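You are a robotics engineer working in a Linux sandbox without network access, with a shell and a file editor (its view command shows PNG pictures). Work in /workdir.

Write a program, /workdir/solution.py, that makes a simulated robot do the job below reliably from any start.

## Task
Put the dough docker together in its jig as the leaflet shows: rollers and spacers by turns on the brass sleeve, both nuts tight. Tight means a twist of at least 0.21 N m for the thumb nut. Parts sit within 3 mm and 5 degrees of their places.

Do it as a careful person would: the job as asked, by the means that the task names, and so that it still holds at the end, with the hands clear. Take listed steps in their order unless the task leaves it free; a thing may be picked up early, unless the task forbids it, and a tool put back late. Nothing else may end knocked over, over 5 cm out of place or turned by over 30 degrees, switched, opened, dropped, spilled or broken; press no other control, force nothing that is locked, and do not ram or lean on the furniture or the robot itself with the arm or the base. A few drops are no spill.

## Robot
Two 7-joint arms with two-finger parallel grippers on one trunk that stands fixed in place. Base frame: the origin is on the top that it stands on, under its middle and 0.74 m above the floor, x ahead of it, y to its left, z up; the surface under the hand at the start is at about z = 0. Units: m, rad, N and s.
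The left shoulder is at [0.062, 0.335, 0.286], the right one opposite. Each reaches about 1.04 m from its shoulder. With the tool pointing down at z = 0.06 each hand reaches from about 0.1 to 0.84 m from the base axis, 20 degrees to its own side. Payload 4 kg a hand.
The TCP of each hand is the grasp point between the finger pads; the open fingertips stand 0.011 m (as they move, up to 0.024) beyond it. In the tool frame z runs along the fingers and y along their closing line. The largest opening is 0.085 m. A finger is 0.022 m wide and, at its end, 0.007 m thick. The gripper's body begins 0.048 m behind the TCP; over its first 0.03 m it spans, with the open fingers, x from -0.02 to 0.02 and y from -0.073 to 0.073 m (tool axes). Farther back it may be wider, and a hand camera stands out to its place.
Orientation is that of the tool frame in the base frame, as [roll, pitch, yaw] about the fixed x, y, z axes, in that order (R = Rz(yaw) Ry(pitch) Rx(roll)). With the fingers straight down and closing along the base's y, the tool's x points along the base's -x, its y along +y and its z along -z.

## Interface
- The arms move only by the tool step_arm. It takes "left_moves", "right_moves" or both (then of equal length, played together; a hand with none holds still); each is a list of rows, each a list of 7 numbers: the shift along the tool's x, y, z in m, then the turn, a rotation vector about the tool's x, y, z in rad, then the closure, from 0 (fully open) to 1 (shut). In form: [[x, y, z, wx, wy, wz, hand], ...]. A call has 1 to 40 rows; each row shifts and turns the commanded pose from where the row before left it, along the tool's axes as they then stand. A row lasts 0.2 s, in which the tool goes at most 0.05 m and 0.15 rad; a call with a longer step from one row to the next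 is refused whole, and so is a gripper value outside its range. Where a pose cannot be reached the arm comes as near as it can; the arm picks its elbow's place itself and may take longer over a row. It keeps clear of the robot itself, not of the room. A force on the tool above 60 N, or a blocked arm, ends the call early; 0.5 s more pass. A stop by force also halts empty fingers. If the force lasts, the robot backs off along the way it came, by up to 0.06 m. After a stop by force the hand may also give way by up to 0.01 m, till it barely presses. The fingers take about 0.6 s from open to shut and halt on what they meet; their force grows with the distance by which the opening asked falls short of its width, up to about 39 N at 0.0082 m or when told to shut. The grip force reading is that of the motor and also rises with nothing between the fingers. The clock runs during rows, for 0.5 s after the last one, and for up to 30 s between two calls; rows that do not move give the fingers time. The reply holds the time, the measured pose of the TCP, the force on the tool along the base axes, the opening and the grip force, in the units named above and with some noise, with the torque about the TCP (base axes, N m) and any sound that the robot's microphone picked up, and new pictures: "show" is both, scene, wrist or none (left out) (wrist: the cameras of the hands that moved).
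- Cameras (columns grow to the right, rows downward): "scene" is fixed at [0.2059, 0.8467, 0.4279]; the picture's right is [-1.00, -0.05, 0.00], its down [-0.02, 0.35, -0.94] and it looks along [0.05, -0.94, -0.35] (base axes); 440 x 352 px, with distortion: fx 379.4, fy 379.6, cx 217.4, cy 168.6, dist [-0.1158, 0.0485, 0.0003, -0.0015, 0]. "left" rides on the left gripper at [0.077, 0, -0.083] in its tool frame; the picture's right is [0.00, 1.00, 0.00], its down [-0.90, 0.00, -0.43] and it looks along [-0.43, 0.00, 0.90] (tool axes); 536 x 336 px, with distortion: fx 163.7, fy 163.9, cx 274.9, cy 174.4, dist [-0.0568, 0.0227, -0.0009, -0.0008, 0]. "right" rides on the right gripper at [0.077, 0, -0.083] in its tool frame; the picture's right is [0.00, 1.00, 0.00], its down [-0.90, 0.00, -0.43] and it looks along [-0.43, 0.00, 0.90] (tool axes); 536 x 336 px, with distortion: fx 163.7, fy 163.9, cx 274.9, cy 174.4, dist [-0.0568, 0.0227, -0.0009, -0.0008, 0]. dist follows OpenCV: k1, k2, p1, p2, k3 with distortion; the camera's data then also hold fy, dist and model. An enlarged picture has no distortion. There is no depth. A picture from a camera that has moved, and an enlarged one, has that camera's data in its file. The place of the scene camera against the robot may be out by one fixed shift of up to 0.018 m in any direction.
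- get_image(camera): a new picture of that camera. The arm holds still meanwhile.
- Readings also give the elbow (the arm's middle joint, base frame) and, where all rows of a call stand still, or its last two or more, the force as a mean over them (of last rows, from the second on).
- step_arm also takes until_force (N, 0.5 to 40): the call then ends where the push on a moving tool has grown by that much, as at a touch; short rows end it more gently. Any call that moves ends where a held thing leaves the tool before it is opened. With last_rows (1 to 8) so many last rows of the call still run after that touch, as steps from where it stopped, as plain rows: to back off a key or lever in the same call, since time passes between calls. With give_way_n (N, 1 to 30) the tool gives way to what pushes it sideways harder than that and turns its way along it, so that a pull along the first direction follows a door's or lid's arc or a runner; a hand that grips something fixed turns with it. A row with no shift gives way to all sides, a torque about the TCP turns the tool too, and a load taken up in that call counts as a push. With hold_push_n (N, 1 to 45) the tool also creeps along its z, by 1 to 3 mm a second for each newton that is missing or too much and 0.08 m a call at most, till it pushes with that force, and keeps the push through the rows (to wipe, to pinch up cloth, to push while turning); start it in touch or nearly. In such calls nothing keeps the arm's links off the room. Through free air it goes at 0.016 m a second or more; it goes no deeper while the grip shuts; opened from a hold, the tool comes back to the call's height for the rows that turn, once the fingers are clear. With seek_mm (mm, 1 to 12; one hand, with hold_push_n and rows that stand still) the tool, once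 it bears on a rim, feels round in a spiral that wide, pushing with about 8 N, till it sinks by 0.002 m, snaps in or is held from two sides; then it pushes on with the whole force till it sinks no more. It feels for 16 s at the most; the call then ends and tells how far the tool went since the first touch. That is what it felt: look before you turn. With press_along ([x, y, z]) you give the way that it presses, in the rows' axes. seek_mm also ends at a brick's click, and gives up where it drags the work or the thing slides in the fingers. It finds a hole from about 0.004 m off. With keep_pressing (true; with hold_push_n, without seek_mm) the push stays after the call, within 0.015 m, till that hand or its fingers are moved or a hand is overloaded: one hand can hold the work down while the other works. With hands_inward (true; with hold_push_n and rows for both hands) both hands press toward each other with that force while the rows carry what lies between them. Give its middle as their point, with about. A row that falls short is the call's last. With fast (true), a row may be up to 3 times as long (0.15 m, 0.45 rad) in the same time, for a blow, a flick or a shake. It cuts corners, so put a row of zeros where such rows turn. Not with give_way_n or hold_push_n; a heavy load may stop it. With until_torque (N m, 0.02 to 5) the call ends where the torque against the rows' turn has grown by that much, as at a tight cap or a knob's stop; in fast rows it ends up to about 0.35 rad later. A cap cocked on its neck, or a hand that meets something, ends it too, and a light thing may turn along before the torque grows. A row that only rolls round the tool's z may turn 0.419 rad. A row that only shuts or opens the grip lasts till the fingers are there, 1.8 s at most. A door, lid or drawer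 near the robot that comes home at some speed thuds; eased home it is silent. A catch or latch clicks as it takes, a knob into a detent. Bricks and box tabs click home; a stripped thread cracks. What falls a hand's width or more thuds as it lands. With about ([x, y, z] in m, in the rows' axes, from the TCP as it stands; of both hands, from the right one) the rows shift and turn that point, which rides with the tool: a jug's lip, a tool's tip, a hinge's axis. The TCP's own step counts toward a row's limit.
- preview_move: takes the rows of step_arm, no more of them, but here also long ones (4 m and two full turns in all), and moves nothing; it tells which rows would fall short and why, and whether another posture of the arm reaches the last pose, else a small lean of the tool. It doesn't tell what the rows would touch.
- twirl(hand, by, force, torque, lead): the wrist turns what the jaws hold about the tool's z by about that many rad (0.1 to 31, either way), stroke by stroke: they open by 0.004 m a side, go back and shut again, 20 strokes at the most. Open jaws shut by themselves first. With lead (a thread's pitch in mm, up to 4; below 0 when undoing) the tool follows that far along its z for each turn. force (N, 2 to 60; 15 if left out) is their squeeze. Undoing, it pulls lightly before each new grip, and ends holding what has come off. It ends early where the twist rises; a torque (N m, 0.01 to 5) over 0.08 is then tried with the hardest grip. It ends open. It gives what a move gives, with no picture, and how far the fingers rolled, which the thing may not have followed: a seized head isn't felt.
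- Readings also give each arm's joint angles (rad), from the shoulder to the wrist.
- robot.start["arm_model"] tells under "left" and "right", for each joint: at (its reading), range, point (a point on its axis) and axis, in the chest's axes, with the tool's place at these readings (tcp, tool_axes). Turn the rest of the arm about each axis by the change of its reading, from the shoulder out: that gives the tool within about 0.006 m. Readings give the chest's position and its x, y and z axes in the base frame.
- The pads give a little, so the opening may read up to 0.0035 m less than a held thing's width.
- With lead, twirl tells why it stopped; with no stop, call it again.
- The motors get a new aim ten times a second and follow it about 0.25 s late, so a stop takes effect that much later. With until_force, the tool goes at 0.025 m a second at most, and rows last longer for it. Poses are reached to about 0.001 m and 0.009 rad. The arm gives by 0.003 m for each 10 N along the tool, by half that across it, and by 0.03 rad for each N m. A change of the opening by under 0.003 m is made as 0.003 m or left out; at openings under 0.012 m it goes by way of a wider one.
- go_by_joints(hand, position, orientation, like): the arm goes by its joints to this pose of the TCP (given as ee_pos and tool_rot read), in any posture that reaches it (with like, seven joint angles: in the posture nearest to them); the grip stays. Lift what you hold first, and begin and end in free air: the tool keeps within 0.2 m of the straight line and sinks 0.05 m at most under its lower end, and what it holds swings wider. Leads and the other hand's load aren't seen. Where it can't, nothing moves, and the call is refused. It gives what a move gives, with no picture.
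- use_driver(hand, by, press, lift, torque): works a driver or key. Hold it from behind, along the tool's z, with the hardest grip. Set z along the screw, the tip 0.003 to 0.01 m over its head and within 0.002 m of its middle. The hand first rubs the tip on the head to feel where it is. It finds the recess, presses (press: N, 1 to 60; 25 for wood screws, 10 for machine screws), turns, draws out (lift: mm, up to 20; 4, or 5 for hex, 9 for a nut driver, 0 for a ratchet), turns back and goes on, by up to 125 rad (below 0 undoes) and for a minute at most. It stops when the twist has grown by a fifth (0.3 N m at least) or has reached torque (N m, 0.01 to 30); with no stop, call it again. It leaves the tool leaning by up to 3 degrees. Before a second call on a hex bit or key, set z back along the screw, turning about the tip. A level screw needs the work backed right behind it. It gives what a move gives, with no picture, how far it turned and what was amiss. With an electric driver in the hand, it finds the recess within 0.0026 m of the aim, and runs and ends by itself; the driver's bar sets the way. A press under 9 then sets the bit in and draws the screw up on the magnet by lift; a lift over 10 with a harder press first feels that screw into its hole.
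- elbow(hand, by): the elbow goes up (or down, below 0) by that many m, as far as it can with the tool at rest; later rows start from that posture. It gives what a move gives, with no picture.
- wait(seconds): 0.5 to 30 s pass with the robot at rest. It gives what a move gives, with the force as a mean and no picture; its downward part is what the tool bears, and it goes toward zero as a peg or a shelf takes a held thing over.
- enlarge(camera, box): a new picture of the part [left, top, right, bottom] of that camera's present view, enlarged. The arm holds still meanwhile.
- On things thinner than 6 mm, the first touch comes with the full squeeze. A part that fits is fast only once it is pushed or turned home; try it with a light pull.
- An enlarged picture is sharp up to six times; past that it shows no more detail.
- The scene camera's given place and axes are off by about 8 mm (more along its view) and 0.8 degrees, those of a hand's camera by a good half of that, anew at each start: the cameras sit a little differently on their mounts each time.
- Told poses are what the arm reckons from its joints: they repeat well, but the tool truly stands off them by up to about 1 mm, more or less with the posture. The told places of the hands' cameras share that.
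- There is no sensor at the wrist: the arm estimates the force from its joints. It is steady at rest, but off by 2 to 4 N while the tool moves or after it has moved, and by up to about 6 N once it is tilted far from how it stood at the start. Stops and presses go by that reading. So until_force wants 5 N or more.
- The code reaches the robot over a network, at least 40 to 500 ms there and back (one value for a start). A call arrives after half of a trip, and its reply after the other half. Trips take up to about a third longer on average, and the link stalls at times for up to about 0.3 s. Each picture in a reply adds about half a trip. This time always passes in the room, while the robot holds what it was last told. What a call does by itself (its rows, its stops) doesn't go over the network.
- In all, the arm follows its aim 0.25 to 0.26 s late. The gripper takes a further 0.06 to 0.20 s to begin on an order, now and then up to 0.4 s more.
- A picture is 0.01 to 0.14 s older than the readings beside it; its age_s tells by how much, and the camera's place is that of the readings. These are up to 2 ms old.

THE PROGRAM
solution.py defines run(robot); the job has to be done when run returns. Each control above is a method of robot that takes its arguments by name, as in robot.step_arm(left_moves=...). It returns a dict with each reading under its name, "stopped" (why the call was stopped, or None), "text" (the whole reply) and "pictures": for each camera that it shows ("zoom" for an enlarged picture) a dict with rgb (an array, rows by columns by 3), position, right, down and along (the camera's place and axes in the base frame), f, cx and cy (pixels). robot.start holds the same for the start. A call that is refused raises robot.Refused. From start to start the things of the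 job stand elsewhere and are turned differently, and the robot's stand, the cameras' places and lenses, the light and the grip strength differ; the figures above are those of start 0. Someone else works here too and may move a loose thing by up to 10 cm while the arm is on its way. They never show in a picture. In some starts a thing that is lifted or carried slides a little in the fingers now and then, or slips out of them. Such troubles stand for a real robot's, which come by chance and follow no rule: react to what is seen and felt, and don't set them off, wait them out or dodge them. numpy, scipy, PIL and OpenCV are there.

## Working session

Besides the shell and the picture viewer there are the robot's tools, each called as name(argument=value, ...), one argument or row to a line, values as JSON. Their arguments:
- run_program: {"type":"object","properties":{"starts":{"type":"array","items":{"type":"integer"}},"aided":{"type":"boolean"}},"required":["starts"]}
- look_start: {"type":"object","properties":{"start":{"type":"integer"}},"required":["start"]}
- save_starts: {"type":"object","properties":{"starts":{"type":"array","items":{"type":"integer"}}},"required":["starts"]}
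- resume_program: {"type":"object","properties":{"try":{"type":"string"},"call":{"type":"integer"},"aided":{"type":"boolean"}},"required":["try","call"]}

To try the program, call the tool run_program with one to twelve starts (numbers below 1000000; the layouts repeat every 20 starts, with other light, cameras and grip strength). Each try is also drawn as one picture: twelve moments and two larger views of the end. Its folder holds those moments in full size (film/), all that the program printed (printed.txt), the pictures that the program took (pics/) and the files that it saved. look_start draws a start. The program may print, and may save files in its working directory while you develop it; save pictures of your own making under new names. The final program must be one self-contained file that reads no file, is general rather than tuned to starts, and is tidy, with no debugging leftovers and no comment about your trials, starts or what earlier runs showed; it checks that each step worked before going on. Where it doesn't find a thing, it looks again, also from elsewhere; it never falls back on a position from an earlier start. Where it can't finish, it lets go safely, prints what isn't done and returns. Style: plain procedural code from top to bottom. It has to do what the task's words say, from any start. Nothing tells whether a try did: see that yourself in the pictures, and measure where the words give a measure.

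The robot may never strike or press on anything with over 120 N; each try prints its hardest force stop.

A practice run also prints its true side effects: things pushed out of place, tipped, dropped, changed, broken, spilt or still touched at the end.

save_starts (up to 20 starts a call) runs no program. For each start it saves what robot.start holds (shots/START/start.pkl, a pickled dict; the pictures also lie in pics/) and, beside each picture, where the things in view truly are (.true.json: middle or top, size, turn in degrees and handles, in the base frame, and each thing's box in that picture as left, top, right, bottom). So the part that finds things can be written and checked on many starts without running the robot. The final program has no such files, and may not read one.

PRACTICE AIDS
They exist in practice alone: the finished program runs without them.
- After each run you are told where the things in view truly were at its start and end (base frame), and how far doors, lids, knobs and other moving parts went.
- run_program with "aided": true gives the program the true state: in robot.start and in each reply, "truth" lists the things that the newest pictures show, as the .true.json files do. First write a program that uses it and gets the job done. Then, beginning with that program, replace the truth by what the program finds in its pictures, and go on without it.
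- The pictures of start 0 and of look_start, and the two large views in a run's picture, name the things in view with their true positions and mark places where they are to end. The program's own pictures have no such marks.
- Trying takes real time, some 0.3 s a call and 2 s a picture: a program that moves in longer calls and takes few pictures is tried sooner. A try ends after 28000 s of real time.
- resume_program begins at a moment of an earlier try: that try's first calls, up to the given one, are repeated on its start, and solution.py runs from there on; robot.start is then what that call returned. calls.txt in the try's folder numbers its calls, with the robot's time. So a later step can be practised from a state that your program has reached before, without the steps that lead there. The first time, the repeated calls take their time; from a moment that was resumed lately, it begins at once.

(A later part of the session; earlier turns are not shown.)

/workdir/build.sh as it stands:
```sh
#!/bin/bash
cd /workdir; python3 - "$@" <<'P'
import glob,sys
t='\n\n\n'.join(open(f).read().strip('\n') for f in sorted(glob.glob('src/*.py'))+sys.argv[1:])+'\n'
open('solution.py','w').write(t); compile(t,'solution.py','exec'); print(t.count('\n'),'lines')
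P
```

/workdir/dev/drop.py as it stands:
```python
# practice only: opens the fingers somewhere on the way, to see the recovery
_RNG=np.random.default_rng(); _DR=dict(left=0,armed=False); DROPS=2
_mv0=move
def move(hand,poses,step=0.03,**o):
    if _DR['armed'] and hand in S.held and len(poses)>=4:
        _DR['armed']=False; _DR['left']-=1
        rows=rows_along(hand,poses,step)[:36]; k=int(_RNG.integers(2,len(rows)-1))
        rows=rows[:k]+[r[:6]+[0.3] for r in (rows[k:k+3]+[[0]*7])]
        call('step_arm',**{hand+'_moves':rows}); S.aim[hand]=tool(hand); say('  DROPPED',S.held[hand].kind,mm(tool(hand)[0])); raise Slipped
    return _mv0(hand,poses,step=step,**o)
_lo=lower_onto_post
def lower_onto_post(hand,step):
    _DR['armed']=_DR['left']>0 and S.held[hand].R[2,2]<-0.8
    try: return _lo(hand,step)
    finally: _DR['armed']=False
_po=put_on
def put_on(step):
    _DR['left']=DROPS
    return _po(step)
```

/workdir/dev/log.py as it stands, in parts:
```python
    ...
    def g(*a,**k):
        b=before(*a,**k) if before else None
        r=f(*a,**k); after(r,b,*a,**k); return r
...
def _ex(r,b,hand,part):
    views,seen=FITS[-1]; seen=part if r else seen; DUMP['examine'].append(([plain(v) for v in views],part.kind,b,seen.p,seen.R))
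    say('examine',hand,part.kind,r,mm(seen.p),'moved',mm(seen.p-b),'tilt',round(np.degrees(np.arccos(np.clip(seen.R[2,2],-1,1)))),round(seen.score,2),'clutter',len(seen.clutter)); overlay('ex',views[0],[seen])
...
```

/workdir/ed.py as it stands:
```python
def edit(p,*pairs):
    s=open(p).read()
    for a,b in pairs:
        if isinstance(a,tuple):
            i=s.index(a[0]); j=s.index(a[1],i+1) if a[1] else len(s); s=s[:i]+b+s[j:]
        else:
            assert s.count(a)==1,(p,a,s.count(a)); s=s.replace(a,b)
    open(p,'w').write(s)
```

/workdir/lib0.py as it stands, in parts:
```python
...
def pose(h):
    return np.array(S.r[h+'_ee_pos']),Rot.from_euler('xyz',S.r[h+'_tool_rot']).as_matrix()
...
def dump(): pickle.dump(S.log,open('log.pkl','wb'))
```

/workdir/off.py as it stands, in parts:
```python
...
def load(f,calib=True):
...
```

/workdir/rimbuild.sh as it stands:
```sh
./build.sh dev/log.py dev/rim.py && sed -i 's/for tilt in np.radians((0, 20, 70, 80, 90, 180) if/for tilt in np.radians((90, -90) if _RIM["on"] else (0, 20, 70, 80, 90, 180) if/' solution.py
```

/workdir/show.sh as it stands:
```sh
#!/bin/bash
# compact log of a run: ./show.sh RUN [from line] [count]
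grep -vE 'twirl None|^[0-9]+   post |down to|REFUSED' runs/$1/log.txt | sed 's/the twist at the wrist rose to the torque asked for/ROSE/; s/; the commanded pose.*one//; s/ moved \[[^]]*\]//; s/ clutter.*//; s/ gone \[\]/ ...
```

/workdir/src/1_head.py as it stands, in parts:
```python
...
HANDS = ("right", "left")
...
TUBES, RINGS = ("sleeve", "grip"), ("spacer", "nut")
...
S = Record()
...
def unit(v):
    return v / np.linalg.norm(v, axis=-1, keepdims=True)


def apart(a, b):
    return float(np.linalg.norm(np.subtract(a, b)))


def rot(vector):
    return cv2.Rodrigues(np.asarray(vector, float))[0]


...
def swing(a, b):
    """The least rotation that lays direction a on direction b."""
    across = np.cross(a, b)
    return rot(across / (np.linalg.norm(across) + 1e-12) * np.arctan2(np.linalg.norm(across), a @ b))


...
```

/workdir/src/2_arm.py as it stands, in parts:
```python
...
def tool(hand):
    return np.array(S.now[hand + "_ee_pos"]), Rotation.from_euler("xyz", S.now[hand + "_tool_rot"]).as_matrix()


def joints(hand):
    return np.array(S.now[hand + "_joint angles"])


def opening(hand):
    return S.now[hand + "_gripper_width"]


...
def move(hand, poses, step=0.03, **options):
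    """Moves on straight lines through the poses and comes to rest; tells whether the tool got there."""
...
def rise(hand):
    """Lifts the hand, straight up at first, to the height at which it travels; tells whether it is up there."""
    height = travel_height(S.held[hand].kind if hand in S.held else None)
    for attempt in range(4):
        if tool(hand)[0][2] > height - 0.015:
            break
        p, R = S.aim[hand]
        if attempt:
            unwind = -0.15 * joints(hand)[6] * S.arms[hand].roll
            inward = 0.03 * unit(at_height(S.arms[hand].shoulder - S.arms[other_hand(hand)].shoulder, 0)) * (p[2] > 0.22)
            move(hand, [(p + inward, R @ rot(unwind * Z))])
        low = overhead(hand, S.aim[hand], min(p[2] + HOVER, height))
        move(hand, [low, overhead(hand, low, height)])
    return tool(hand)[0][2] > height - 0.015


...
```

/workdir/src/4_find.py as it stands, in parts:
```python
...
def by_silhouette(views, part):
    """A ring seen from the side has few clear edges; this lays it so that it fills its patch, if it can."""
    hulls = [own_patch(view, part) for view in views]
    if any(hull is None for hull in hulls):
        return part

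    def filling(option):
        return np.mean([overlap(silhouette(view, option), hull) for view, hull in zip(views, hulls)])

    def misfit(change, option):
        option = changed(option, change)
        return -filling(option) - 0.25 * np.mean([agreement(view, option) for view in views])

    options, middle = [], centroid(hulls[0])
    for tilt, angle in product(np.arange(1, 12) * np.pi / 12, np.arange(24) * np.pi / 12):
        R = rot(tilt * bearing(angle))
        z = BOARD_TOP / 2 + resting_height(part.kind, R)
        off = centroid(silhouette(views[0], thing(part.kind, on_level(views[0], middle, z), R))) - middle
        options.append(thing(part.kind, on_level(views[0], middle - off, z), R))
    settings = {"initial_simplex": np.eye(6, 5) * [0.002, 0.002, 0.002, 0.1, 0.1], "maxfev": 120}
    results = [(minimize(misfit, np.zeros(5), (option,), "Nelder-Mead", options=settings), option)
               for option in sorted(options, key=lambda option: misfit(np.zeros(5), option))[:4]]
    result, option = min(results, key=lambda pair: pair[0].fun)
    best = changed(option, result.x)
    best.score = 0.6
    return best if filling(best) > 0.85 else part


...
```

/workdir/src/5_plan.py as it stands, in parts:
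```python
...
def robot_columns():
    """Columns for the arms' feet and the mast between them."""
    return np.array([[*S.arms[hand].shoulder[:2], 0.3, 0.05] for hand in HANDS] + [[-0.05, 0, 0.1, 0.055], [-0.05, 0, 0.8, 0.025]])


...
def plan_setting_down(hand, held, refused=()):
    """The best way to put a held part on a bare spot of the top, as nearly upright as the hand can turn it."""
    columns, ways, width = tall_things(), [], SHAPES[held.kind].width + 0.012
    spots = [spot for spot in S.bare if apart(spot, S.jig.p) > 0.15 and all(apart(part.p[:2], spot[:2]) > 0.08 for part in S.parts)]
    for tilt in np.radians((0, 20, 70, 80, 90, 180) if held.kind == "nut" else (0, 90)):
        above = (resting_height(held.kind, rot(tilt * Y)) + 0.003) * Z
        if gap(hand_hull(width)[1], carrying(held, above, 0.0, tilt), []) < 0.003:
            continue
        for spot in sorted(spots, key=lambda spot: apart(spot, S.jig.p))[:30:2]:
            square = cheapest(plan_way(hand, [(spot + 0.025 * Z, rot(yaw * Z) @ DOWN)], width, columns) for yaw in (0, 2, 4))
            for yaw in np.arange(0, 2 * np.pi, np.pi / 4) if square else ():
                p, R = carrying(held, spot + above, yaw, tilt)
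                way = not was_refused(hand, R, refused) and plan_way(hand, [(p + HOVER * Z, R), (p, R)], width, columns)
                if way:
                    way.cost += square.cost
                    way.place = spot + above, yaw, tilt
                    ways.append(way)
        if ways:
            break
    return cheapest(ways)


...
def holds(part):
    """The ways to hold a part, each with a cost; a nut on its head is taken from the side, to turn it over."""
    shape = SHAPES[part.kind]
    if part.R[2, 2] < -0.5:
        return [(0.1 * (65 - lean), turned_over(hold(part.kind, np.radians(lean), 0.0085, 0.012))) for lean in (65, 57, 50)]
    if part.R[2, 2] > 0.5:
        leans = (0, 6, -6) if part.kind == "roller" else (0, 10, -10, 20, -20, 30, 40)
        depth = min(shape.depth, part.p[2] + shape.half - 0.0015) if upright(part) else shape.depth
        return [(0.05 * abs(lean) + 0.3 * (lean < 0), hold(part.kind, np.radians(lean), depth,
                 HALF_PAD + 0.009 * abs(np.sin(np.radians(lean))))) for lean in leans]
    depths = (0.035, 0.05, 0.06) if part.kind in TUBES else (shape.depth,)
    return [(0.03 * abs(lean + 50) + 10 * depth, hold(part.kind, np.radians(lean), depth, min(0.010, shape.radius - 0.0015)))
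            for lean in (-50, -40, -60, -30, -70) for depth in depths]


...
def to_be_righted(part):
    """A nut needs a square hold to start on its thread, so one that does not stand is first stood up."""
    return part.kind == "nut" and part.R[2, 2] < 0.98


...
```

run_program(
  starts=[22,38],
)

```text
start 22: the program ran to its end; ended at 3235 s after 1874 calls; force stops 0; side effects: none; picture: runs/028_start22/film.png
truly, at the start (base frame, m): brass sleeve middle [0.453, -0.248, 0.054], turned -88.0 degrees; wooden grip middle [0.206, -0.198, 0.046], turned 123.0 degrees; pin roller middle [0.251, 0.271, 0.005], turned 111.0 degrees; pin roller middle [0.223, 0.081, 0.005], turned 26.0 degrees; pin roller middle [0.292, 0.178, 0.005], turned -111.0 degrees; pin roller middle [0.379, 0.107, 0.005], turned 85.0 degrees; pin roller middle [0.47, 0.169, 0.005], turned -18.0 degrees; green spacer middle [0.243, 0.007, 0.005], turned 89.0 degrees; green spacer middle [0.225, -0.14, 0.005], turned -18.0 degrees; green spacer middle [0.2, -0.085, 0.005], turned 131.0 degrees; green spacer middle [0.274, -0.089, 0.005], turned -126.0 degrees; side plate middle [0.375, -0.296, 0.021], turned -88.0 degrees; thumb nut middle [0.313, -0.202, 0.015], turned 138.0 degrees; thumb nut middle [0.149, -0.246, 0.007], turned -47.0 degrees; blue parts board middle [0.375, -0.296, 0.015], turned -88.0 degrees; docker frame middle [0.36, -0.06, 0.069], turned -90.0 degrees
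truly, at the end (base frame, m): brass sleeve middle [0.453, -0.248, 0.054], turned -88.0 degrees; wooden grip middle [0.206, -0.198, 0.046], turned 123.0 degrees; pin roller middle [0.251, 0.271, 0.005], turned 111.0 degrees; pin roller middle [0.223, 0.081, 0.005], turned 26.0 degrees; pin roller middle [0.292, 0.178, 0.005], turned -111.0 degrees; pin roller middle [0.379, 0.107, 0.005], turned 85.0 degrees; pin roller middle [0.47, 0.169, 0.005], turned -18.0 degrees; green spacer middle [0.243, 0.007, 0.005], turned 89.0 degrees; green spacer middle [0.225, -0.14, 0.005], turned -18.0 degrees; green spacer middle [0.2, -0.085, 0.005], turned 131.0 degrees; green spacer middle [0.548, -0.099, 0.013], turned -96.0 degrees; side plate middle [0.375, -0.296, 0.021], turned -88.0 degrees; thumb nut middle [0.35, 0.254, 0.014], turned -45.0 degrees; thumb nut middle [0.052, -0.15, 0.014], turned -91.0 degrees; docker frame middle [0.36, -0.06, 0.069], turned -90.0 degrees; blue parts board middle [0.375, -0.296, 0.015], turned -88.0 degrees
Stopped: test over. Not done: sleeve, roller, spacer, roller, spacer, roller, spacer, roller, spacer, roller, grip, plate, nut, nut.

start 38: the program ran to its end; ended at 820 s after 354 calls; force stops 0; side effects: none; picture: runs/028_start38/film.png
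truly, at the start (base frame, m): brass sleeve middle [0.462, -0.301, 0.054], turned -89.0 degrees; wooden grip middle [0.472, -0.044, 0.046], turned 168.0 degrees; pin roller middle [0.207, 0.25, 0.005], turned 46.0 degrees; pin roller middle [0.252, 0.045, 0.005], turned -162.0 degrees; pin roller middle [0.339, 0.259, 0.005], turned 79.0 degrees; pin roller middle [0.375, 0.032, 0.005], turned 176.0 degrees; pin roller middle [0.358, 0.127, 0.005], turned -157.0 degrees; green spacer middle [0.214, -0.026, 0.005], turned -138.0 degrees; green spacer middle [0.163, -0.146, 0.005], turned -156.0 degrees; green spacer middle [0.269, -0.138, 0.005], turned -162.0 degrees; green spacer middle [0.156, -0.209, 0.005], turned -115.0 degrees; side plate middle [0.383, -0.347, 0.021], turned -89.0 degrees; thumb nut middle [0.295, -0.428, 0.015], turned -28.0 degrees; blue parts board middle [0.383, -0.347, 0.015], turned -89.0 degrees; docker leaflet middle [0.637, 0.043, 0.133], turned -87.0 degrees; almond ring middle [0.495, -0.542, 0.011], turned -90.0 degrees
truly, at the end (base frame, m): brass sleeve middle [0.462, -0.301, 0.054], turned -89.0 degrees; wooden grip middle [0.472, -0.044, 0.046], turned 168.0 degrees; pin roller middle [0.207, 0.25, 0.005], turned 46.0 degrees; pin roller middle [0.252, 0.045, 0.005], turned -162.0 degrees; pin roller middle [0.339, 0.259, 0.005], turned 79.0 degrees; pin roller middle [0.375, 0.032, 0.005], turned 176.0 degrees; pin roller middle [0.358, 0.127, 0.005], turned -157.0 degrees; green spacer middle [0.214, -0.026, 0.005], turned -138.0 degrees; green spacer middle [0.163, -0.146, 0.005], turned -156.0 degrees; green spacer middle [0.446, 0.102, 0.013], turned -96.0 degrees; green spacer middle [0.156, -0.209, 0.005],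 turned -115.0 degrees; side plate middle [0.383, -0.347, 0.021], turned -89.0 degrees; thumb nut middle [0.249, 0.15, 0.007], turned -112.0 degrees; thumb nut middle [0.099, 0.1, 0.007], turned 55.0 degrees; docker frame middle [0.36, -0.11, 0.069], turned -90.0 degrees
Stopped: test over. Not done: sleeve, roller, spacer, roller, spacer, roller, spacer, roller, spacer, roller, grip, plate, nut, nut.
```

```bash
cd /workdir; for r in runs/028*; do echo == $r; ./show.sh $(basename $r) 7 60; done
```

```text
== runs/028_start22
147 RIM nut
186 examine right nut True [312.7, -201.7, 17.0] tilt 0 0.81
199   grasp True lean 30 cost 0.06 w 0.0294 38.1
209   in hand [-0.7, -0.5, -0.0] [-0.1, 0.1, 0.3] stay/slid 0.6 0.61 w 0.0294
217   SET DOWN
217   TAKE FAILED nut
232   noted new [('nut', [347.2, 252.3, 18.6], 0.6)]
248   noted new [('sleeve', [307.0, 197.7, 50.0], 0.56), ('sleeve', [274.2, 272.1, 48.6], 0.55)]
248   plan nut [348.1, 252.4, 14.8] None refused 0
248   TAKE FAILED nut
262   noted new [('nut', [347.6, 252.7, 16.0], 0.6)]
262   plan nut [347.9, 252.2, 16.1] None refused 0
262   TAKE FAILED nut
262   noted new [('nut', [347.2, 252.2, 18.5], 0.6)]
287   noted new [('sleeve', [306.9, -403.8, 11.4], 0.58)]
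297 examine left nut True [149.7, -246.4, 9.0] tilt 0 0.76
310   grasp True lean 0 cost 1.14 w 0.0301 38.1
316   in hand [0.4, 0.1, 0.0] [-0.0, -0.1, -0.0] stay/slid 0.68 0.68 w 0.0301
324   SET DOWN
324 RIM spacer
341   noted new [('nut', [99.0, -150.5, 9.9], 0.85)]
348   noted new [('sleeve', [542.9, -490.5, 11.4], 0.55)] gone [('sleeve', [274.2, 272.1, 48.6])]
364 examine left spacer True [274.2, -89.6, 5.0] tilt 0 0.91
378   grasp True lean 25 cost 0.28 w 0.0272 37.8
378   high route [-0.7, 0.4, -0.1, -0.4, 0.1, 0.9, -3.8]
397   in hand [0.6, 0.1, -0.0] [-0.0, -0.0, 0.1] stay/slid 0.88 0.88 w 0.0272
405   SET DOWN
405   TAKE FAILED spacer
418   noted new [('spacer', [455.2, 249.7, 16.8], 0.72)]
439 examine left spacer True [454.3, 250.1, 13.9] tilt 90 0.6
457   grasp False lean 40 cost 0.85 w 0.0851 0.1
457   plan spacer [454.3, 250.1, 13.9] left refused 1
479 examine left spacer False [446.7, 258.2, 41.7] tilt 84 0.25
479   TAKE FAILED spacer
487   noted new [('spacer', [413.4, 280.7, 16.2], 0.65)]
508 examine left spacer True [413.9, 281.1, 14.0] tilt 91 0.6
525   grasp False lean 39 cost 0.66 w 0.0851 0.0
525   plan spacer [413.9, 281.1, 14.0] left refused 1
546 examine left spacer True [414.9, 263.8, 13.9] tilt 91 0.6
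546   plan spacer [414.9, 263.8, 13.9] left refused 1
560   grasp True lean 21 cost 1.78 w 0.0285 37.7
560   high route [0.8, 0.2, -0.2, -0.1, 0.7, 0.9, 2.3]
577   in hand [2.3, 0.9, -1.3] [-0.0, 0.1, 0.5] stay/slid 0.39 0.26 w 0.0285
577   high route [-0.6, 0.0, 0.0, -0.9, -1.2, -0.5, -1.3]
593   in hand [-0.2, 0.5, 0.0] [-0.0, -0.3, 0.6] stay/slid 0.45 0.47 w 0.0285
601   SET DOWN
601 RIM nut
617   noted new [('spacer', [547.6, -97.9, 17.3], 0.62)]
648 examine left nut True [100.0, -150.0, 9.0] tilt 0 0.8
662   grasp True lean 30 cost 0.42 w 0.0275 38.0
670   in hand [0.3, 0.1, 0.0] [-0.0, 0.0, 0.2] stay/slid 0.62 0.62 w 0.0275
678   SET DOWN
678   TAKE FAILED nut
680    ! move short [28.1, -150.1, 188.7] [27.4, -149.9, 330.0] [1.71, 1.09, -0.86, 1.37, -1.86, -2.05, 0.43]
683    ! move short [28.1, -150.0, 188.8] [28.1, -150.1, 330.0] [1.72, 1.08, -0.85, 1.36, -1.86, -2.05, 0.37]
685    ! move short [28.1, -149.3, 188.6] [28.1, -149.9, 330.0] [1.72, 1.08, -0.85, 1.37, -1.87, -2.04, 0.3]
688    ! move short [27.9, -149.8, 189.5] [28.1, -149.4, 330.0] [1.72, 1.08, -0.86, 1.37, -1.86, -2.05, 0.26]
700    ! move short [27.9, -149.7, 189.4] [27.9, -149.8, 330.0] [1.72, 1.08, -0.86, 1.37, -1.86, -2.05, 0.26]
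703    ! move short [28.0, -149.7, 189.4] [27.9, -149.7, 330.0] [1.72, 1.08, -0.85, 1.37, -1.87, -2.05, 0.22]
705    ! move short [28.0, -149.8, 189.4] [28.0, -149.7, 330.0] [1.72, 1.08, -0.85, 1.36, -1.87, -2.04, 0.19]
== runs/028_start38
139 RIM nut
184 examine left nut True [294.3, -427.5, 17.0] tilt 0 0.83
197    ! step_arm stopped in row 4 (left hand): the held thing left the tool [] [296.6, -423.2, 64.4] 
197   SLIPPED nut [296.6, -423.2, 64.4] 0.002
223   noted new [('nut', [229.9, -503.7, 20.9], 0.6)]
230   TAKE FAILED nut
238   noted new [('nut', [224.6, -510.2, 21.8], 0.6)]
247   noted new [('nut', [229.6, -508.1, 23.5], 0.6)]
257 examine right nut True [294.0, -427.1, 17.0] tilt 0 0.74
273   grasp False lean 10 cost 0.96 w 0.0848 0.0
273   plan nut [294.0, -427.1, 17.0] right refused 1
278 examine right nut False [273.8, -442.2, 34.7] tilt 89 0.09
278   TAKE FAILED nut
283   noted new [('nut', [330.5, -334.4, 13.1], 0.83)]
306 examine right nut True [329.6, -335.8, 17.0] tilt 0 0.73
321 examine right nut True [329.2, -335.4, 17.0] tilt 0 0.81
333   grasp True lean 0 cost 0.65 w 0.0297 34.6
340   in hand [-0.0, -0.1, 0.0] [0.0, -0.4, 0.0] stay/slid 0.61 0.6 w 0.0297
347   SET DOWN
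347 RIM spacer
365   noted new [('nut', [100.5, 99.7, 9.5], 0.75)]
371   noted new [('nut', [49.9, -206.4, 11.2], 0.77), ('sleeve', [496.9, -336.0, 11.7], 0.53)]
385 examine right spacer True [269.0, -138.5, 5.0] tilt 0 0.9
397   grasp True lean 25 cost 0.19 w 0.0277 35.3
397   high route [0.2, 0.7, -0.0, -1.3, 0.4, 1.0, -2.8]
414   in hand [0.2, -0.1, -0.0] [-0.0, -0.2, 0.0] stay/slid 0.67 0.67 w 0.0277
422   SET DOWN
422   TAKE FAILED spacer
440   noted new [('spacer', [453.0, 100.2, 8.0], 0.6)]
466 examine right spacer True [451.4, 99.8, 14.0] tilt 89 0.6
482   grasp False lean 41 cost 0.34 w 0.0851 0.0
482   plan spacer [451.4, 99.8, 14.0] right refused 1
502 examine right spacer False [459.4, 88.7, 14.0] tilt 89 0.09
502   TAKE FAILED spacer
508   noted new [('spacer', [483.0, 64.3, -11.9], 0.6)]
531 examine right spacer True [477.1, 65.7, 14.3] tilt 96 0.6
544   grasp True lean 36 cost 1.24 w 0.0281 34.3
544   high route [0.2, -0.2, -0.3, 0.4, -0.2, 0.8, 2.7]
560   in hand [0.6, 0.9, 0.5] [-0.0, 0.0, 0.1] stay/slid 0.17 0.16 w 0.0281
560   high route [-0.3, 0.1, -0.0, -0.7, -0.8, -0.4, -1.9]
577   in hand [-0.1, 0.8, -0.0] [-0.0, 0.1, 0.1] stay/slid 0.35 0.36 w 0.0281
585   SET DOWN
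585 RIM nut
602   noted new [('spacer', [446.5, 102.6, 17.2], 0.6)]
630 examine right nut True [47.9, -207.1, 9.0] tilt 0 0.78
642   grasp True lean 30 cost 0.14 w 0.03 34.9
649   in hand [-0.4, -0.0, -0.0] [-0.0, -0.3, 0.1] stay/slid 0.53 0.53 w 0.03
657   SET DOWN
657   TAKE FAILED nut
672   noted new [('nut', [402.2, 197.3, 18.5], 0.6)]
699 examine right nut True [402.9, 197.3, 14.6] tilt 91 0.6
711 examine right nut True [402.9, 197.7, 14.8] tilt 94 0.6
723 examine right nut True [402.6, 197.5, 14.5] tilt 90 0.6
744   grasp True lean 30 cost 1.24 w 0.0277 35.1
751   in hand [-0.3, -0.3, 0.0] [0.0, -0.3, -0.3] stay/slid 0.53 0.48 w 0.0277
759   SET DOWN
759   TAKE FAILED nut
778   noted new [('nut', [354.8, 47.4, 52.1], 0.6), ('nut', [252.0, 147.2, 11.1], 0.78)]
794 examine right nut True [253.0, 146.8, 9.0] tilt 0 0.79
806   grasp True lean 0 cost 0.14 w 0.0281 34.6
```

```bash
cd /workdir
awk '$1>=439 && $1<=460' runs/028_start22/log.txt | cut -c1-200; awk '$1>=466 && $1<=484' runs/028_start38/log.txt | cut -c1-200; awk '$2>=466 && $2<=484' runs/028_start38/calls.txt | cut -c1-160 | head -20; head -3 runs/028_start38/calls.txt | cut -c1-200
python3 - <<'E'
import glob,cv2,numpy as np,os
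def near(run,t,kind):
    c=glob.glob(f'runs/{run}/o_*_{kind}.jpg'); return min(c,key=lambda f:abs(float(os.path.basename(f).split('_')[1])-t))
fs=[near('028_start22',439,'ex'),near('028_start22',546,'ex'),near('028_start22',577,'hand'),near('028_start22',593,'hand'),near('028_start38',466,'ex'),near('028_start38',531,'ex'),near('028_start38',560,'hand'),near('028_start38',577,'hand')]
ims=[cv2.imread(f)[28:308,118:418] for f in fs]
cv2.imwrite('/tmp/g.png',np.vstack([np.hstack(ims[:4]),np.hstack(ims[4:])]))
E
```

```text
439 examine left spacer True [454.3, 250.1, 13.9] moved [-1.0, 0.3, -2.9] tilt 90 0.6 clutter 15
457   grasp False lean 40 cost 0.85 w 0.0851 0.1
457   plan spacer [454.3, 250.1, 13.9] left refused 1
466 examine right spacer True [451.4, 99.8, 14.0] moved [0.4, -0.3, 5.8] tilt 89 0.6 clutter 0
482   grasp False lean 41 cost 0.34 w 0.0851 0.0
482   plan spacer [451.4, 99.8, 14.0] right refused 1
206 467.6 s preview_move
207 469.1 s step_arm
208 470.9 s step_arm
209 472.4 s step_arm
210 474.3 s step_arm
211 476.2 s step_arm
212 478.1 s step_arm
213 479.8 s step_arm
214 481.6 s step_arm
1 1.7 s step_arm
2 6.1 s go_by_joints
3 8.0 s go_by_joints
```

View /tmp/g.png

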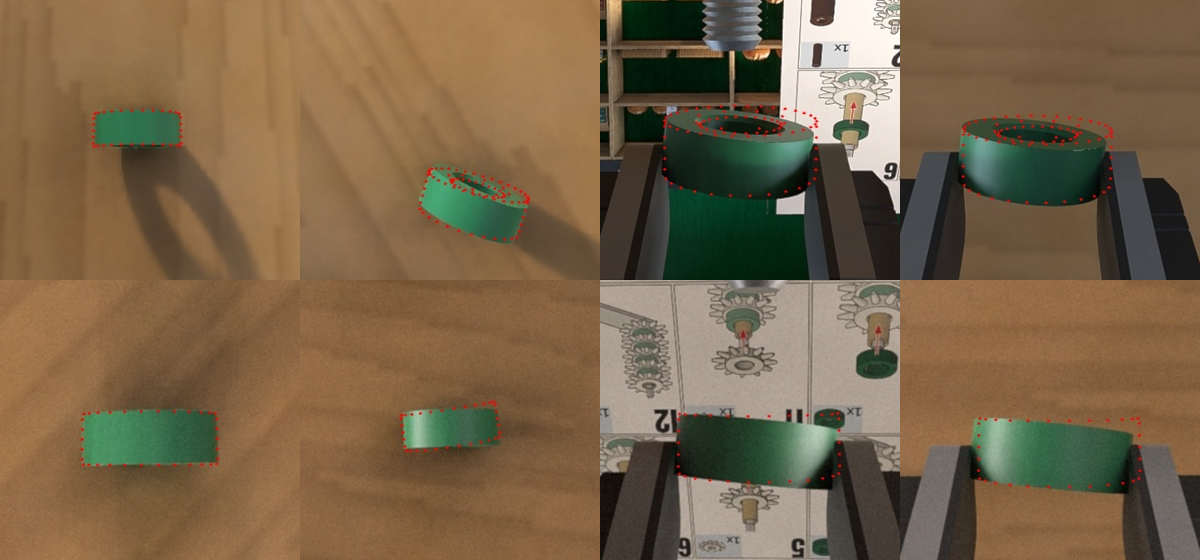

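```bash
cd /workdir && python3 - <<'E'
from ed import edit
edit('src/5_plan.py',
('''    depths = (0.035, 0.05, 0.06) if part.kind in TUBES else (shape.depth,)
''','''    depths = (0.035, 0.05, 0.06) if part.kind in TUBES else (shape.depth + 0.004,)
'''),
('''    """A nut needs a square hold to start on its thread, so one that does not stand is first stood up."""
    return part.kind == "nut" and part.R[2, 2] < 0.98''','''    """A ring needs a square hold to go on its post, so one that does not lie flat is first laid so."""
    return part.kind in RINGS and part.R[2, 2] < 0.98'''),
('''    spots = [spot for spot in S.bare if apart(spot, S.jig.p) > 0.15 and all(apart(part.p[:2], spot[:2]) > 0.08 for part in S.parts)]
    for tilt in np.radians((0, 20, 70, 80, 90, 180) if held.kind == "nut" else (0, 90)):
''','''    taken = [(S.jig.p, 0.15)] + [(part.p, 0.08) for part in S.parts] + [(column, 0.18) for column in robot_columns()]
    spots = [spot for spot in S.bare if all(apart(place[:2], spot[:2]) > reach for place, reach in taken)]
    for tilt in np.radians((0, 20, 40, 70, 80, 90, 180) if held.kind in RINGS else (0, 90)):
'''))
edit('src/4_find.py',
('product(np.arange(1, 12) * np.pi / 12, np.arange(24)','product(np.arange(1, 12 if part.kind == "nut" else 7) * np.pi / 12, np.arange(24)'))
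edit('src/2_arm.py',
('''            move(hand, [(p + inward, R @ rot(unwind * Z))])
''','''            straighter = swing(R[:, 2], unit(R[:, 2] - Z * (p[2] > 0.12)))
            move(hand, [(p + inward, straighter @ R @ rot(unwind * Z))])
'''))
E
sed -i 's/(0, 20, 70, 80, 90, 180) if\//(0, 20, 40, 70, 80, 90, 180) if\//; s/else (0, 20, 70, 80, 90, 180) if/else (0, 20, 40, 70, 80, 90, 180) if/' rimbuild.sh; cat rimbuild.sh; cat mkresume.py; awk '$2>=672 && $2<=684' runs/028_start22/calls.txt; awk '$1>=705' runs/028_start22/log.txt | grep -v "move short" | head -8 | cut -c1-150
```

```text
./build.sh dev/log.py dev/rim.py && sed -i 's/for tilt in np.radians((0, 20, 40, 70, 80, 90, 180) if/for tilt in np.radians((90, -90) if _RIM["on"] else (0, 20, 40, 70, 80, 90, 180) if/' solution.py
# python3 mkresume.py RUN STEP [extra dev files] -> builds solution.py that goes on from that step; prints the call number
import sys,pickle,base64,subprocess,zlib
run,k=sys.argv[1],int(sys.argv[2]); raw=open(f'runs/{run}/state_{k:02d}.pkl','rb').read(); st=pickle.loads(raw)
open('dev/resume.py','w').write('''import base64,zlib
_ST=pickle.loads(zlib.decompress(base64.b64decode("%s")))
def begin(robot):
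    vars(S).update(_ST); S.robot=robot; S.count-=1
    for l in S.lenses.values(): l['rgb']=np.zeros(l['shape'])
def survey(): pass
_leaflet=leaflet
def leaflet(): return _leaflet()[%d:%s]
'''%(base64.b64encode(zlib.compress(raw)).decode(),k,__import__('os').environ.get('UPTO','')))
subprocess.run(['./build.sh','dev/log.py','dev/resume.py']+sys.argv[3:])
print([l for l in open(f'runs/{run}/calls.txt') if abs(float(l.split()[1])-st['now']['clock'])<0.45])
268 672.4 s step_arm
269 674.4 s step_arm
270 676.1 s step_arm
271 677.9 s step_arm
272 680.1 s step_arm
273 681.5 s step_arm
274 682.6 s step_arm
275 684.0 s step_arm
734   noted new [('nut', [301.4, -522.0, 17.1], 0.6), ('nut', [50.8, -149.6, 18.9], 0.6)] gone []
753    ! REFUSED go_by_joints right it found no way there; nothing moved [31.3, -145.8, 330.0] [2.3, 0.1, -0.0, 1.9, 0.4, 1.8, -2.3] from [0.8, -0.2, 
753    ! REFUSED go_by_joints right it found no way there; nothing moved [116.4, -150.6, 380.0] [1.6, -0.0, -0.0, 1.9, 0.2, 1.6, 0.0] from [0.8, -0.2,
758    ! REFUSED go_by_joints right it found no way there; nothing moved [116.4, -150.6, 380.0] [1.6, -0.0, -0.0, 1.9, 0.2, 1.6, 0.0] from [1.1, -0.2,
758   plan nut [51.0, -149.9, 19.4] left refused 1
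774   plan nut [51.0, -149.9, 19.4] left refused 2
783   plan nut [51.0, -149.9, 19.4] right refused 3
802   TAKE FAILED nut
```

```bash
cd /workdir && python3 - <<'E'
import pickle,base64
d=pickle.load(open('runs/028_start22/dump.pkl','rb'))
open('dev/risetest.py','w').write('''import pickle,base64
def run(robot):
    S.robot,S.now=robot,dict(robot.start); S.arms={h:Record(**a) for h,a in pickle.loads(base64.b64decode("%s")).items()}
    S.aim={h:tool(h) for h in HANDS}; S.asked={h:opening(h) for h in HANDS}; S.held={}; S.busy='left'
    m=move
    def mv(h,poses,**k):
        r=m(h,poses,**k); print(r,np.round(tool(h)[0],3),np.round(tool(h)[1][:,2],2),np.round(joints(h),2),S.now['stopped']); return r
    globals()['move']=mv
    print(rise('left'))
'''%base64.b64encode(pickle.dumps(d['arms'])).decode())
E
./build.sh dev/risetest.py
```

```text
1611 lines
```

resume_program(
  try="028_start22",
  call=271,
)

```text
start 22: the program ran to its end; ended at 685 s after 3 calls; force stops 0; side effects: none; picture: runs/029_start22/film.png
truly, at the start (base frame, m): brass sleeve middle [0.453, -0.248, 0.054], turned -88.0 degrees; wooden grip middle [0.206, -0.198, 0.046], turned 123.0 degrees; pin roller middle [0.251, 0.271, 0.005], turned 111.0 degrees; pin roller middle [0.223, 0.081, 0.005], turned 26.0 degrees; pin roller middle [0.292, 0.178, 0.005], turned -111.0 degrees; pin roller middle [0.379, 0.107, 0.005], turned 85.0 degrees; pin roller middle [0.47, 0.169, 0.005], turned -18.0 degrees; green spacer middle [0.243, 0.007, 0.005], turned 89.0 degrees; green spacer middle [0.225, -0.14, 0.005], turned -18.0 degrees; green spacer middle [0.2, -0.085, 0.005], turned 131.0 degrees; green spacer middle [0.274, -0.089, 0.005], turned -126.0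 degrees; side plate middle [0.375, -0.296, 0.021], turned -88.0 degrees; thumb nut middle [0.313, -0.202, 0.015], turned 138.0 degrees; thumb nut middle [0.149, -0.246, 0.007], turned -47.0 degrees; blue parts board middle [0.375, -0.296, 0.015], turned -88.0 degrees; docker frame middle [0.36, -0.06, 0.069], turned -90.0 degrees
truly, at the end (base frame, m): brass sleeve middle [0.453, -0.248, 0.054], turned -88.0 degrees; wooden grip middle [0.206, -0.198, 0.046], turned 123.0 degrees; pin roller middle [0.251, 0.271, 0.005], turned 111.0 degrees; pin roller middle [0.223, 0.081, 0.005], turned 26.0 degrees; pin roller middle [0.292, 0.178, 0.005], turned -111.0 degrees; pin roller middle [0.379, 0.107, 0.005], turned 85.0 degrees; pin roller middle [0.47, 0.169, 0.005], turned -18.0 degrees; green spacer middle [0.243, 0.007, 0.005], turned 89.0 degrees; green spacer middle [0.225, -0.14, 0.005], turned -18.0 degrees; green spacer middle [0.2, -0.085, 0.005], turned 131.0 degrees; green spacer middle [0.548, -0.099, 0.013], turned -96.0 degrees; side plate middle [0.375, -0.296, 0.021], turned -88.0 degrees; thumb nut middle [0.35, 0.254, 0.014], turned -45.0 degrees; thumb nut middle [0.052, -0.15, 0.014], turned -91.0 degrees; chocolate figure seven middle [0.235, -0.771, 0.037], turned -90.0 degrees; chocolate star topper middle [0.265, -0.675, 0.039], turned -90.0 degrees
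False [ 0.028 -0.15   0.189] [ 0.87  0.   -0.5 ] [ 1.71  1.09 -0.86  1.37 -1.86 -2.05  0.43] None
True [ 0.028 -0.15   0.19 ] [ 0.51  0.   -0.86] [ 1.46  0.82 -0.89  1.48 -2.15 -1.6   0.55] None
True [ 0.029 -0.15   0.33 ] [ 0.5  -0.   -0.86] [ 1.48  0.67 -0.93  1.22 -2.23 -1.85  0.78] None
True
```

```bash
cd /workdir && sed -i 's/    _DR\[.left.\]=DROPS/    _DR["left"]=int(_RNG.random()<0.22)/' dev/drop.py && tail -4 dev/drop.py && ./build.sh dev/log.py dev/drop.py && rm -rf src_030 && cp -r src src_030
```

```text
_po=put_on
def put_on(step):
    _DR["left"]=int(_RNG.random()<0.22)
    return _po(step)
1707 lines
```

run_program(
  starts=[80,82],
)

```text
start 80: the program ran to its end; ended at 321 s after 217 calls; force stops 0; side effects: none; picture: runs/030_start80/film.png
truly, at the start (base frame, m): brass sleeve middle [0.407, -0.313, 0.054], turned -96.0 degrees; wooden grip middle [0.487, -0.227, 0.046], turned 138.0 degrees; pin roller middle [0.129, 0.238, 0.005], turned -47.0 degrees; pin roller middle [0.172, 0.091, 0.005], turned -35.0 degrees; pin roller middle [0.27, 0.159, 0.005], turned -155.0 degrees; pin roller middle [0.318, 0.065, 0.005], turned 177.0 degrees; pin roller middle [0.363, 0.171, 0.005], turned 142.0 degrees; green spacer middle [0.221, -0.053, 0.005], turned 51.0 degrees; green spacer middle [0.062, -0.094, 0.005], turned 161.0 degrees; green spacer middle [0.162, -0.067, 0.005], turned 113.0 degrees; green spacer middle [0.204, -0.188, 0.005], turned -131.0 degrees; side plate middle [0.323, -0.35, 0.021], turned -96.0 degrees; thumb nut middle [0.084, -0.176, 0.007], turned -98.0 degrees; thumb nut middle [0.235, -0.316, 0.015], turned -161.0 degrees; docker leaflet middle [0.546, 0.205, 0.133], turned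 -98.0 degrees; blue parts board middle [0.323, -0.35, 0.015], turned -96.0 degrees
truly, at the end (base frame, m): brass sleeve middle [0.298, -0.085, 0.063], turned -41.0 degrees; wooden grip middle [0.487, -0.227, 0.046], turned 138.0 degrees; pin roller middle [0.129, 0.238, 0.005], turned -47.0 degrees; pin roller middle [0.172, 0.091, 0.005], turned -35.0 degrees; pin roller middle [0.27, 0.159, 0.005], turned -155.0 degrees; pin roller middle [0.311, -0.053, 0.032], turned 180.0 degrees; pin roller middle [0.309, -0.056, 0.022], turned 173.0 degrees; green spacer middle [0.221, -0.053, 0.005], turned 51.0 degrees; green spacer middle [0.062, -0.094, 0.005], turned 161.0 degrees; green spacer middle [0.162, -0.067, 0.005], turned 113.0 degrees; green spacer middle [0.204, -0.188, 0.005], turned -131.0 degrees; side plate middle [0.323, -0.35, 0.021], turned -96.0 degrees; thumb nut middle [0.084, -0.176, 0.007], turned -98.0 degrees; thumb nut middle [0.235, -0.316, 0.015], turned -161.0 degrees; docker frame middle [0.31, -0.11, 0.069], turned -90.0 degrees; chocolate star topper middle [0.215, -0.725, 0.039], turned -90.0 degrees
Stopped: the roller did not go home. Not done: roller, spacer, roller, spacer, roller, spacer, roller, spacer, roller, grip, plate, nut, nut.

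start 82: the program ran to its end; ended at 1334 s after 571 calls; force stops 0; side effects: none; picture: runs/030_start82/film.png
truly, at the start (base frame, m): brass sleeve middle [0.453, -0.248, 0.054], turned -88.0 degrees; wooden grip middle [0.206, -0.198, 0.046], turned 123.0 degrees; pin roller middle [0.251, 0.271, 0.005], turned 111.0 degrees; pin roller middle [0.223, 0.081, 0.005], turned 26.0 degrees; pin roller middle [0.292, 0.178, 0.005], turned -111.0 degrees; pin roller middle [0.379, 0.107, 0.005], turned 85.0 degrees; pin roller middle [0.47, 0.169, 0.005], turned -18.0 degrees; green spacer middle [0.243, 0.007, 0.005], turned 89.0 degrees; green spacer middle [0.225, -0.14, 0.005], turned -18.0 degrees; green spacer middle [0.2, -0.085, 0.005], turned 131.0 degrees; green spacer middle [0.274, -0.089, 0.005], turned -126.0 degrees; side plate middle [0.375, -0.296, 0.021], turned -88.0 degrees; thumb nut middle [0.313, -0.202, 0.015], turned 138.0 degrees; thumb nut middle [0.149, -0.246, 0.007], turned -47.0 degrees; docker leaflet middle [0.64, 0.226, 0.133], turned -90.0 degrees; blue parts board middle [0.375, -0.296, 0.015], turned -88.0 degrees
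truly, at the end (base frame, m): brass sleeve middle [0.361, -0.005, 0.063], turned -68.0 degrees; wooden grip middle [0.36, -0.115, 0.063], turned 93.0 degrees; pin roller middle [0.36, -0.005, 0.042], turned 40.0 degrees; pin roller middle [0.36, -0.006, 0.062], turned 151.0 degrees; pin roller middle [0.36, -0.005, 0.022], turned 62.0 degrees; pin roller middle [0.36, -0.005, 0.081], turned -14.0 degrees; green spacer middle [0.36, -0.005, 0.032], turned -123.0 degrees; side plate middle [0.361, -0.06, 0.111], turned -90.0 degrees; thumb nut middle [0.36, -0.005, 0.121], turned 137.0 degrees; thumb nut middle [0.36, -0.115, 0.121], turned -51.0 degrees; docker frame middle [0.36, -0.06, 0.069], turned -90.0 degrees; chocolate figure seven middle [0.235, -0.77, 0.037], turned -90.0 degrees; chocolate star topper middle [0.265, -0.675, 0.039], turned -90.0 degrees; chocolate figure two middle [0.235, -0.83, 0.037], turned -90.0 degrees; blue parts board middle [0.375, -0.296, 0.015], turned -88.0 degrees; chocolate figure two middle [0.235, -0.89, 0.037], turned -90.0 degrees
```

```bash
cd /workdir; cat > brief.sh <<'E'
#!/bin/bash
# odd lines of the logs of a batch
for r in runs/$1*; do echo "== $r $(grep -c STEP $r/log.txt) steps, end $(tail -1 $r/log.txt), grip $(grep -m1 -o 'w 0.0[0-9]* [0-9.]*$' $r/log.txt), rose $(grep -c 'rose to' $r/log.txt)"; head -c 600 $r/printed.txt; grep -E '!|SET|PRESS|SEEK|NOT|FAIL|False|None|plan|DROP|SLIP' $r/log.txt | grep -vE "twirl None|twirl the twist|None \['heard: thud|REFUSED" | sed 's/; the commanded pose.*one//; s/ moved \[[^]]*\]//; s/ clutter.*//; s/  */ /g' | cut -c1-${2:-110} | head -${3:-14}; done
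E
./brief.sh 030 110 30
```

```text
== runs/030_start80 2 steps, end 321 END cpu 34, grip w 0.0131 27.1, rose 0
Stopped: the roller did not go home. Not done: roller, spacer, roller, spacer, roller, spacer, roller, spacer, roller, grip, plate, nut, nut.
158 DROPPED sleeve [281.9, -55.3, 254.3]
166 on post sleeve None 0.04
230 on post sleeve None 0.19
239 PRESSED
246 on post sleeve None 0.29
293 PRESSED
306 PRESSED
318 PRESSED
== runs/030_start82 14 steps, end 1334 END cpu 66, grip w 0.0132 43.6, rose 6
560 DROPPED spacer [224.8, -69.5, 192.6]
644 DROPPED roller [275.4, 189.5, 190.3]
1063 plan nut [148.8, -246.3, 11.0] left refused 1
1071 plan nut [148.8, -246.3, 11.0] left refused 2
1082 plan nut [148.8, -246.3, 9.0] left refused 2
```

```bash
cd /workdir && awk '$1>=140' runs/030_start80/log.txt | cut -c1-150 | head -40; python3 - <<'E'
import glob,cv2,numpy as np,os
fs=sorted(glob.glob('runs/030_start80/o_*_on.jpg'))[:3]+sorted(glob.glob('runs/030_start80/o_*_hand.jpg'))[:1]+sorted(glob.glob('runs/030_start80/o_*_ex.jpg'))[1:3]
print(fs)
ims=[cv2.resize(cv2.imread(f),None,fx=.75,fy=.75) for f in fs]
cv2.imwrite('/tmp/g.png',np.vstack([np.hstack(ims[:3]),np.hstack(ims[3:6])]))
E
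```

```text
143 examine left sleeve True [407.0, -312.7, 54.0] moved [-0.2, 2.3, 4.5] tilt 0 0.89 clutter 707
153   grasp True lean 10 cost 0.55 w 0.0131 27.1
158    ! step_arm None ['heard: thud'] [281.9, -55.3, 254.3] 
158   DROPPED sleeve [281.9, -55.3, 254.3]
166   on post sleeve None 0.04
175   noted new [('nut', [343.8, 145.9, 60.3], 0.6)] gone [('sleeve', [156.9, 110.9, 50.8])]
192 examine left roller True [363.2, 170.9, 5.0] moved [0.4, -0.1, -3.3] tilt 0 0.87 clutter 0
201   grasp True lean 0 cost 0.55 w 0.0547 26.9
205   in hand [0.3, -0.1, -0.0] [-0.0, 0.1, 0.1] stay/slid 0.76 0.76 w 0.0547
205   post [0.5, -0.3] [0.77]
213     down to 62.0 off [0.6, 0.3] skew [-0.6, 1.9, 0.0]
230   on post sleeve None 0.19
239   PRESSED
246   on post sleeve None 0.29
246 STEP 1 roller at 245.5
254 examine left roller True [318.7, 65.7, 5.0] moved [0.3, 1.0, -2.7] tilt 0 0.85 clutter 0
264   grasp True lean 0 cost 0.27 w 0.0547 26.4
268   in hand [-0.0, -0.1, 0.0] [-0.0, -0.3, 0.1] stay/slid 0.84 0.84 w 0.0547
268   post [-0.2, 0.6] [0.73]
274     down to 60.8 off [-0.1, -0.2] skew [-0.1, 2.1, 0.0]
281   on post roller 4.2 0.63
293   PRESSED
294   on post roller 4.2 0.6
306   PRESSED
306   on post roller 4.3 0.62
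318   PRESSED
319   on post roller 5.7 0.59
321 END cpu 34
['runs/030_start80/o_0166.2_on.jpg', 'runs/030_start80/o_0230.0_on.jpg', 'runs/030_start80/o_0245.5_on.jpg', 'runs/030_start80/o_0205.0_hand.jpg', 'runs/030_start80/o_0192.0_ex.jpg', 'runs/030_start80/o_0254.3_ex.jpg']
```

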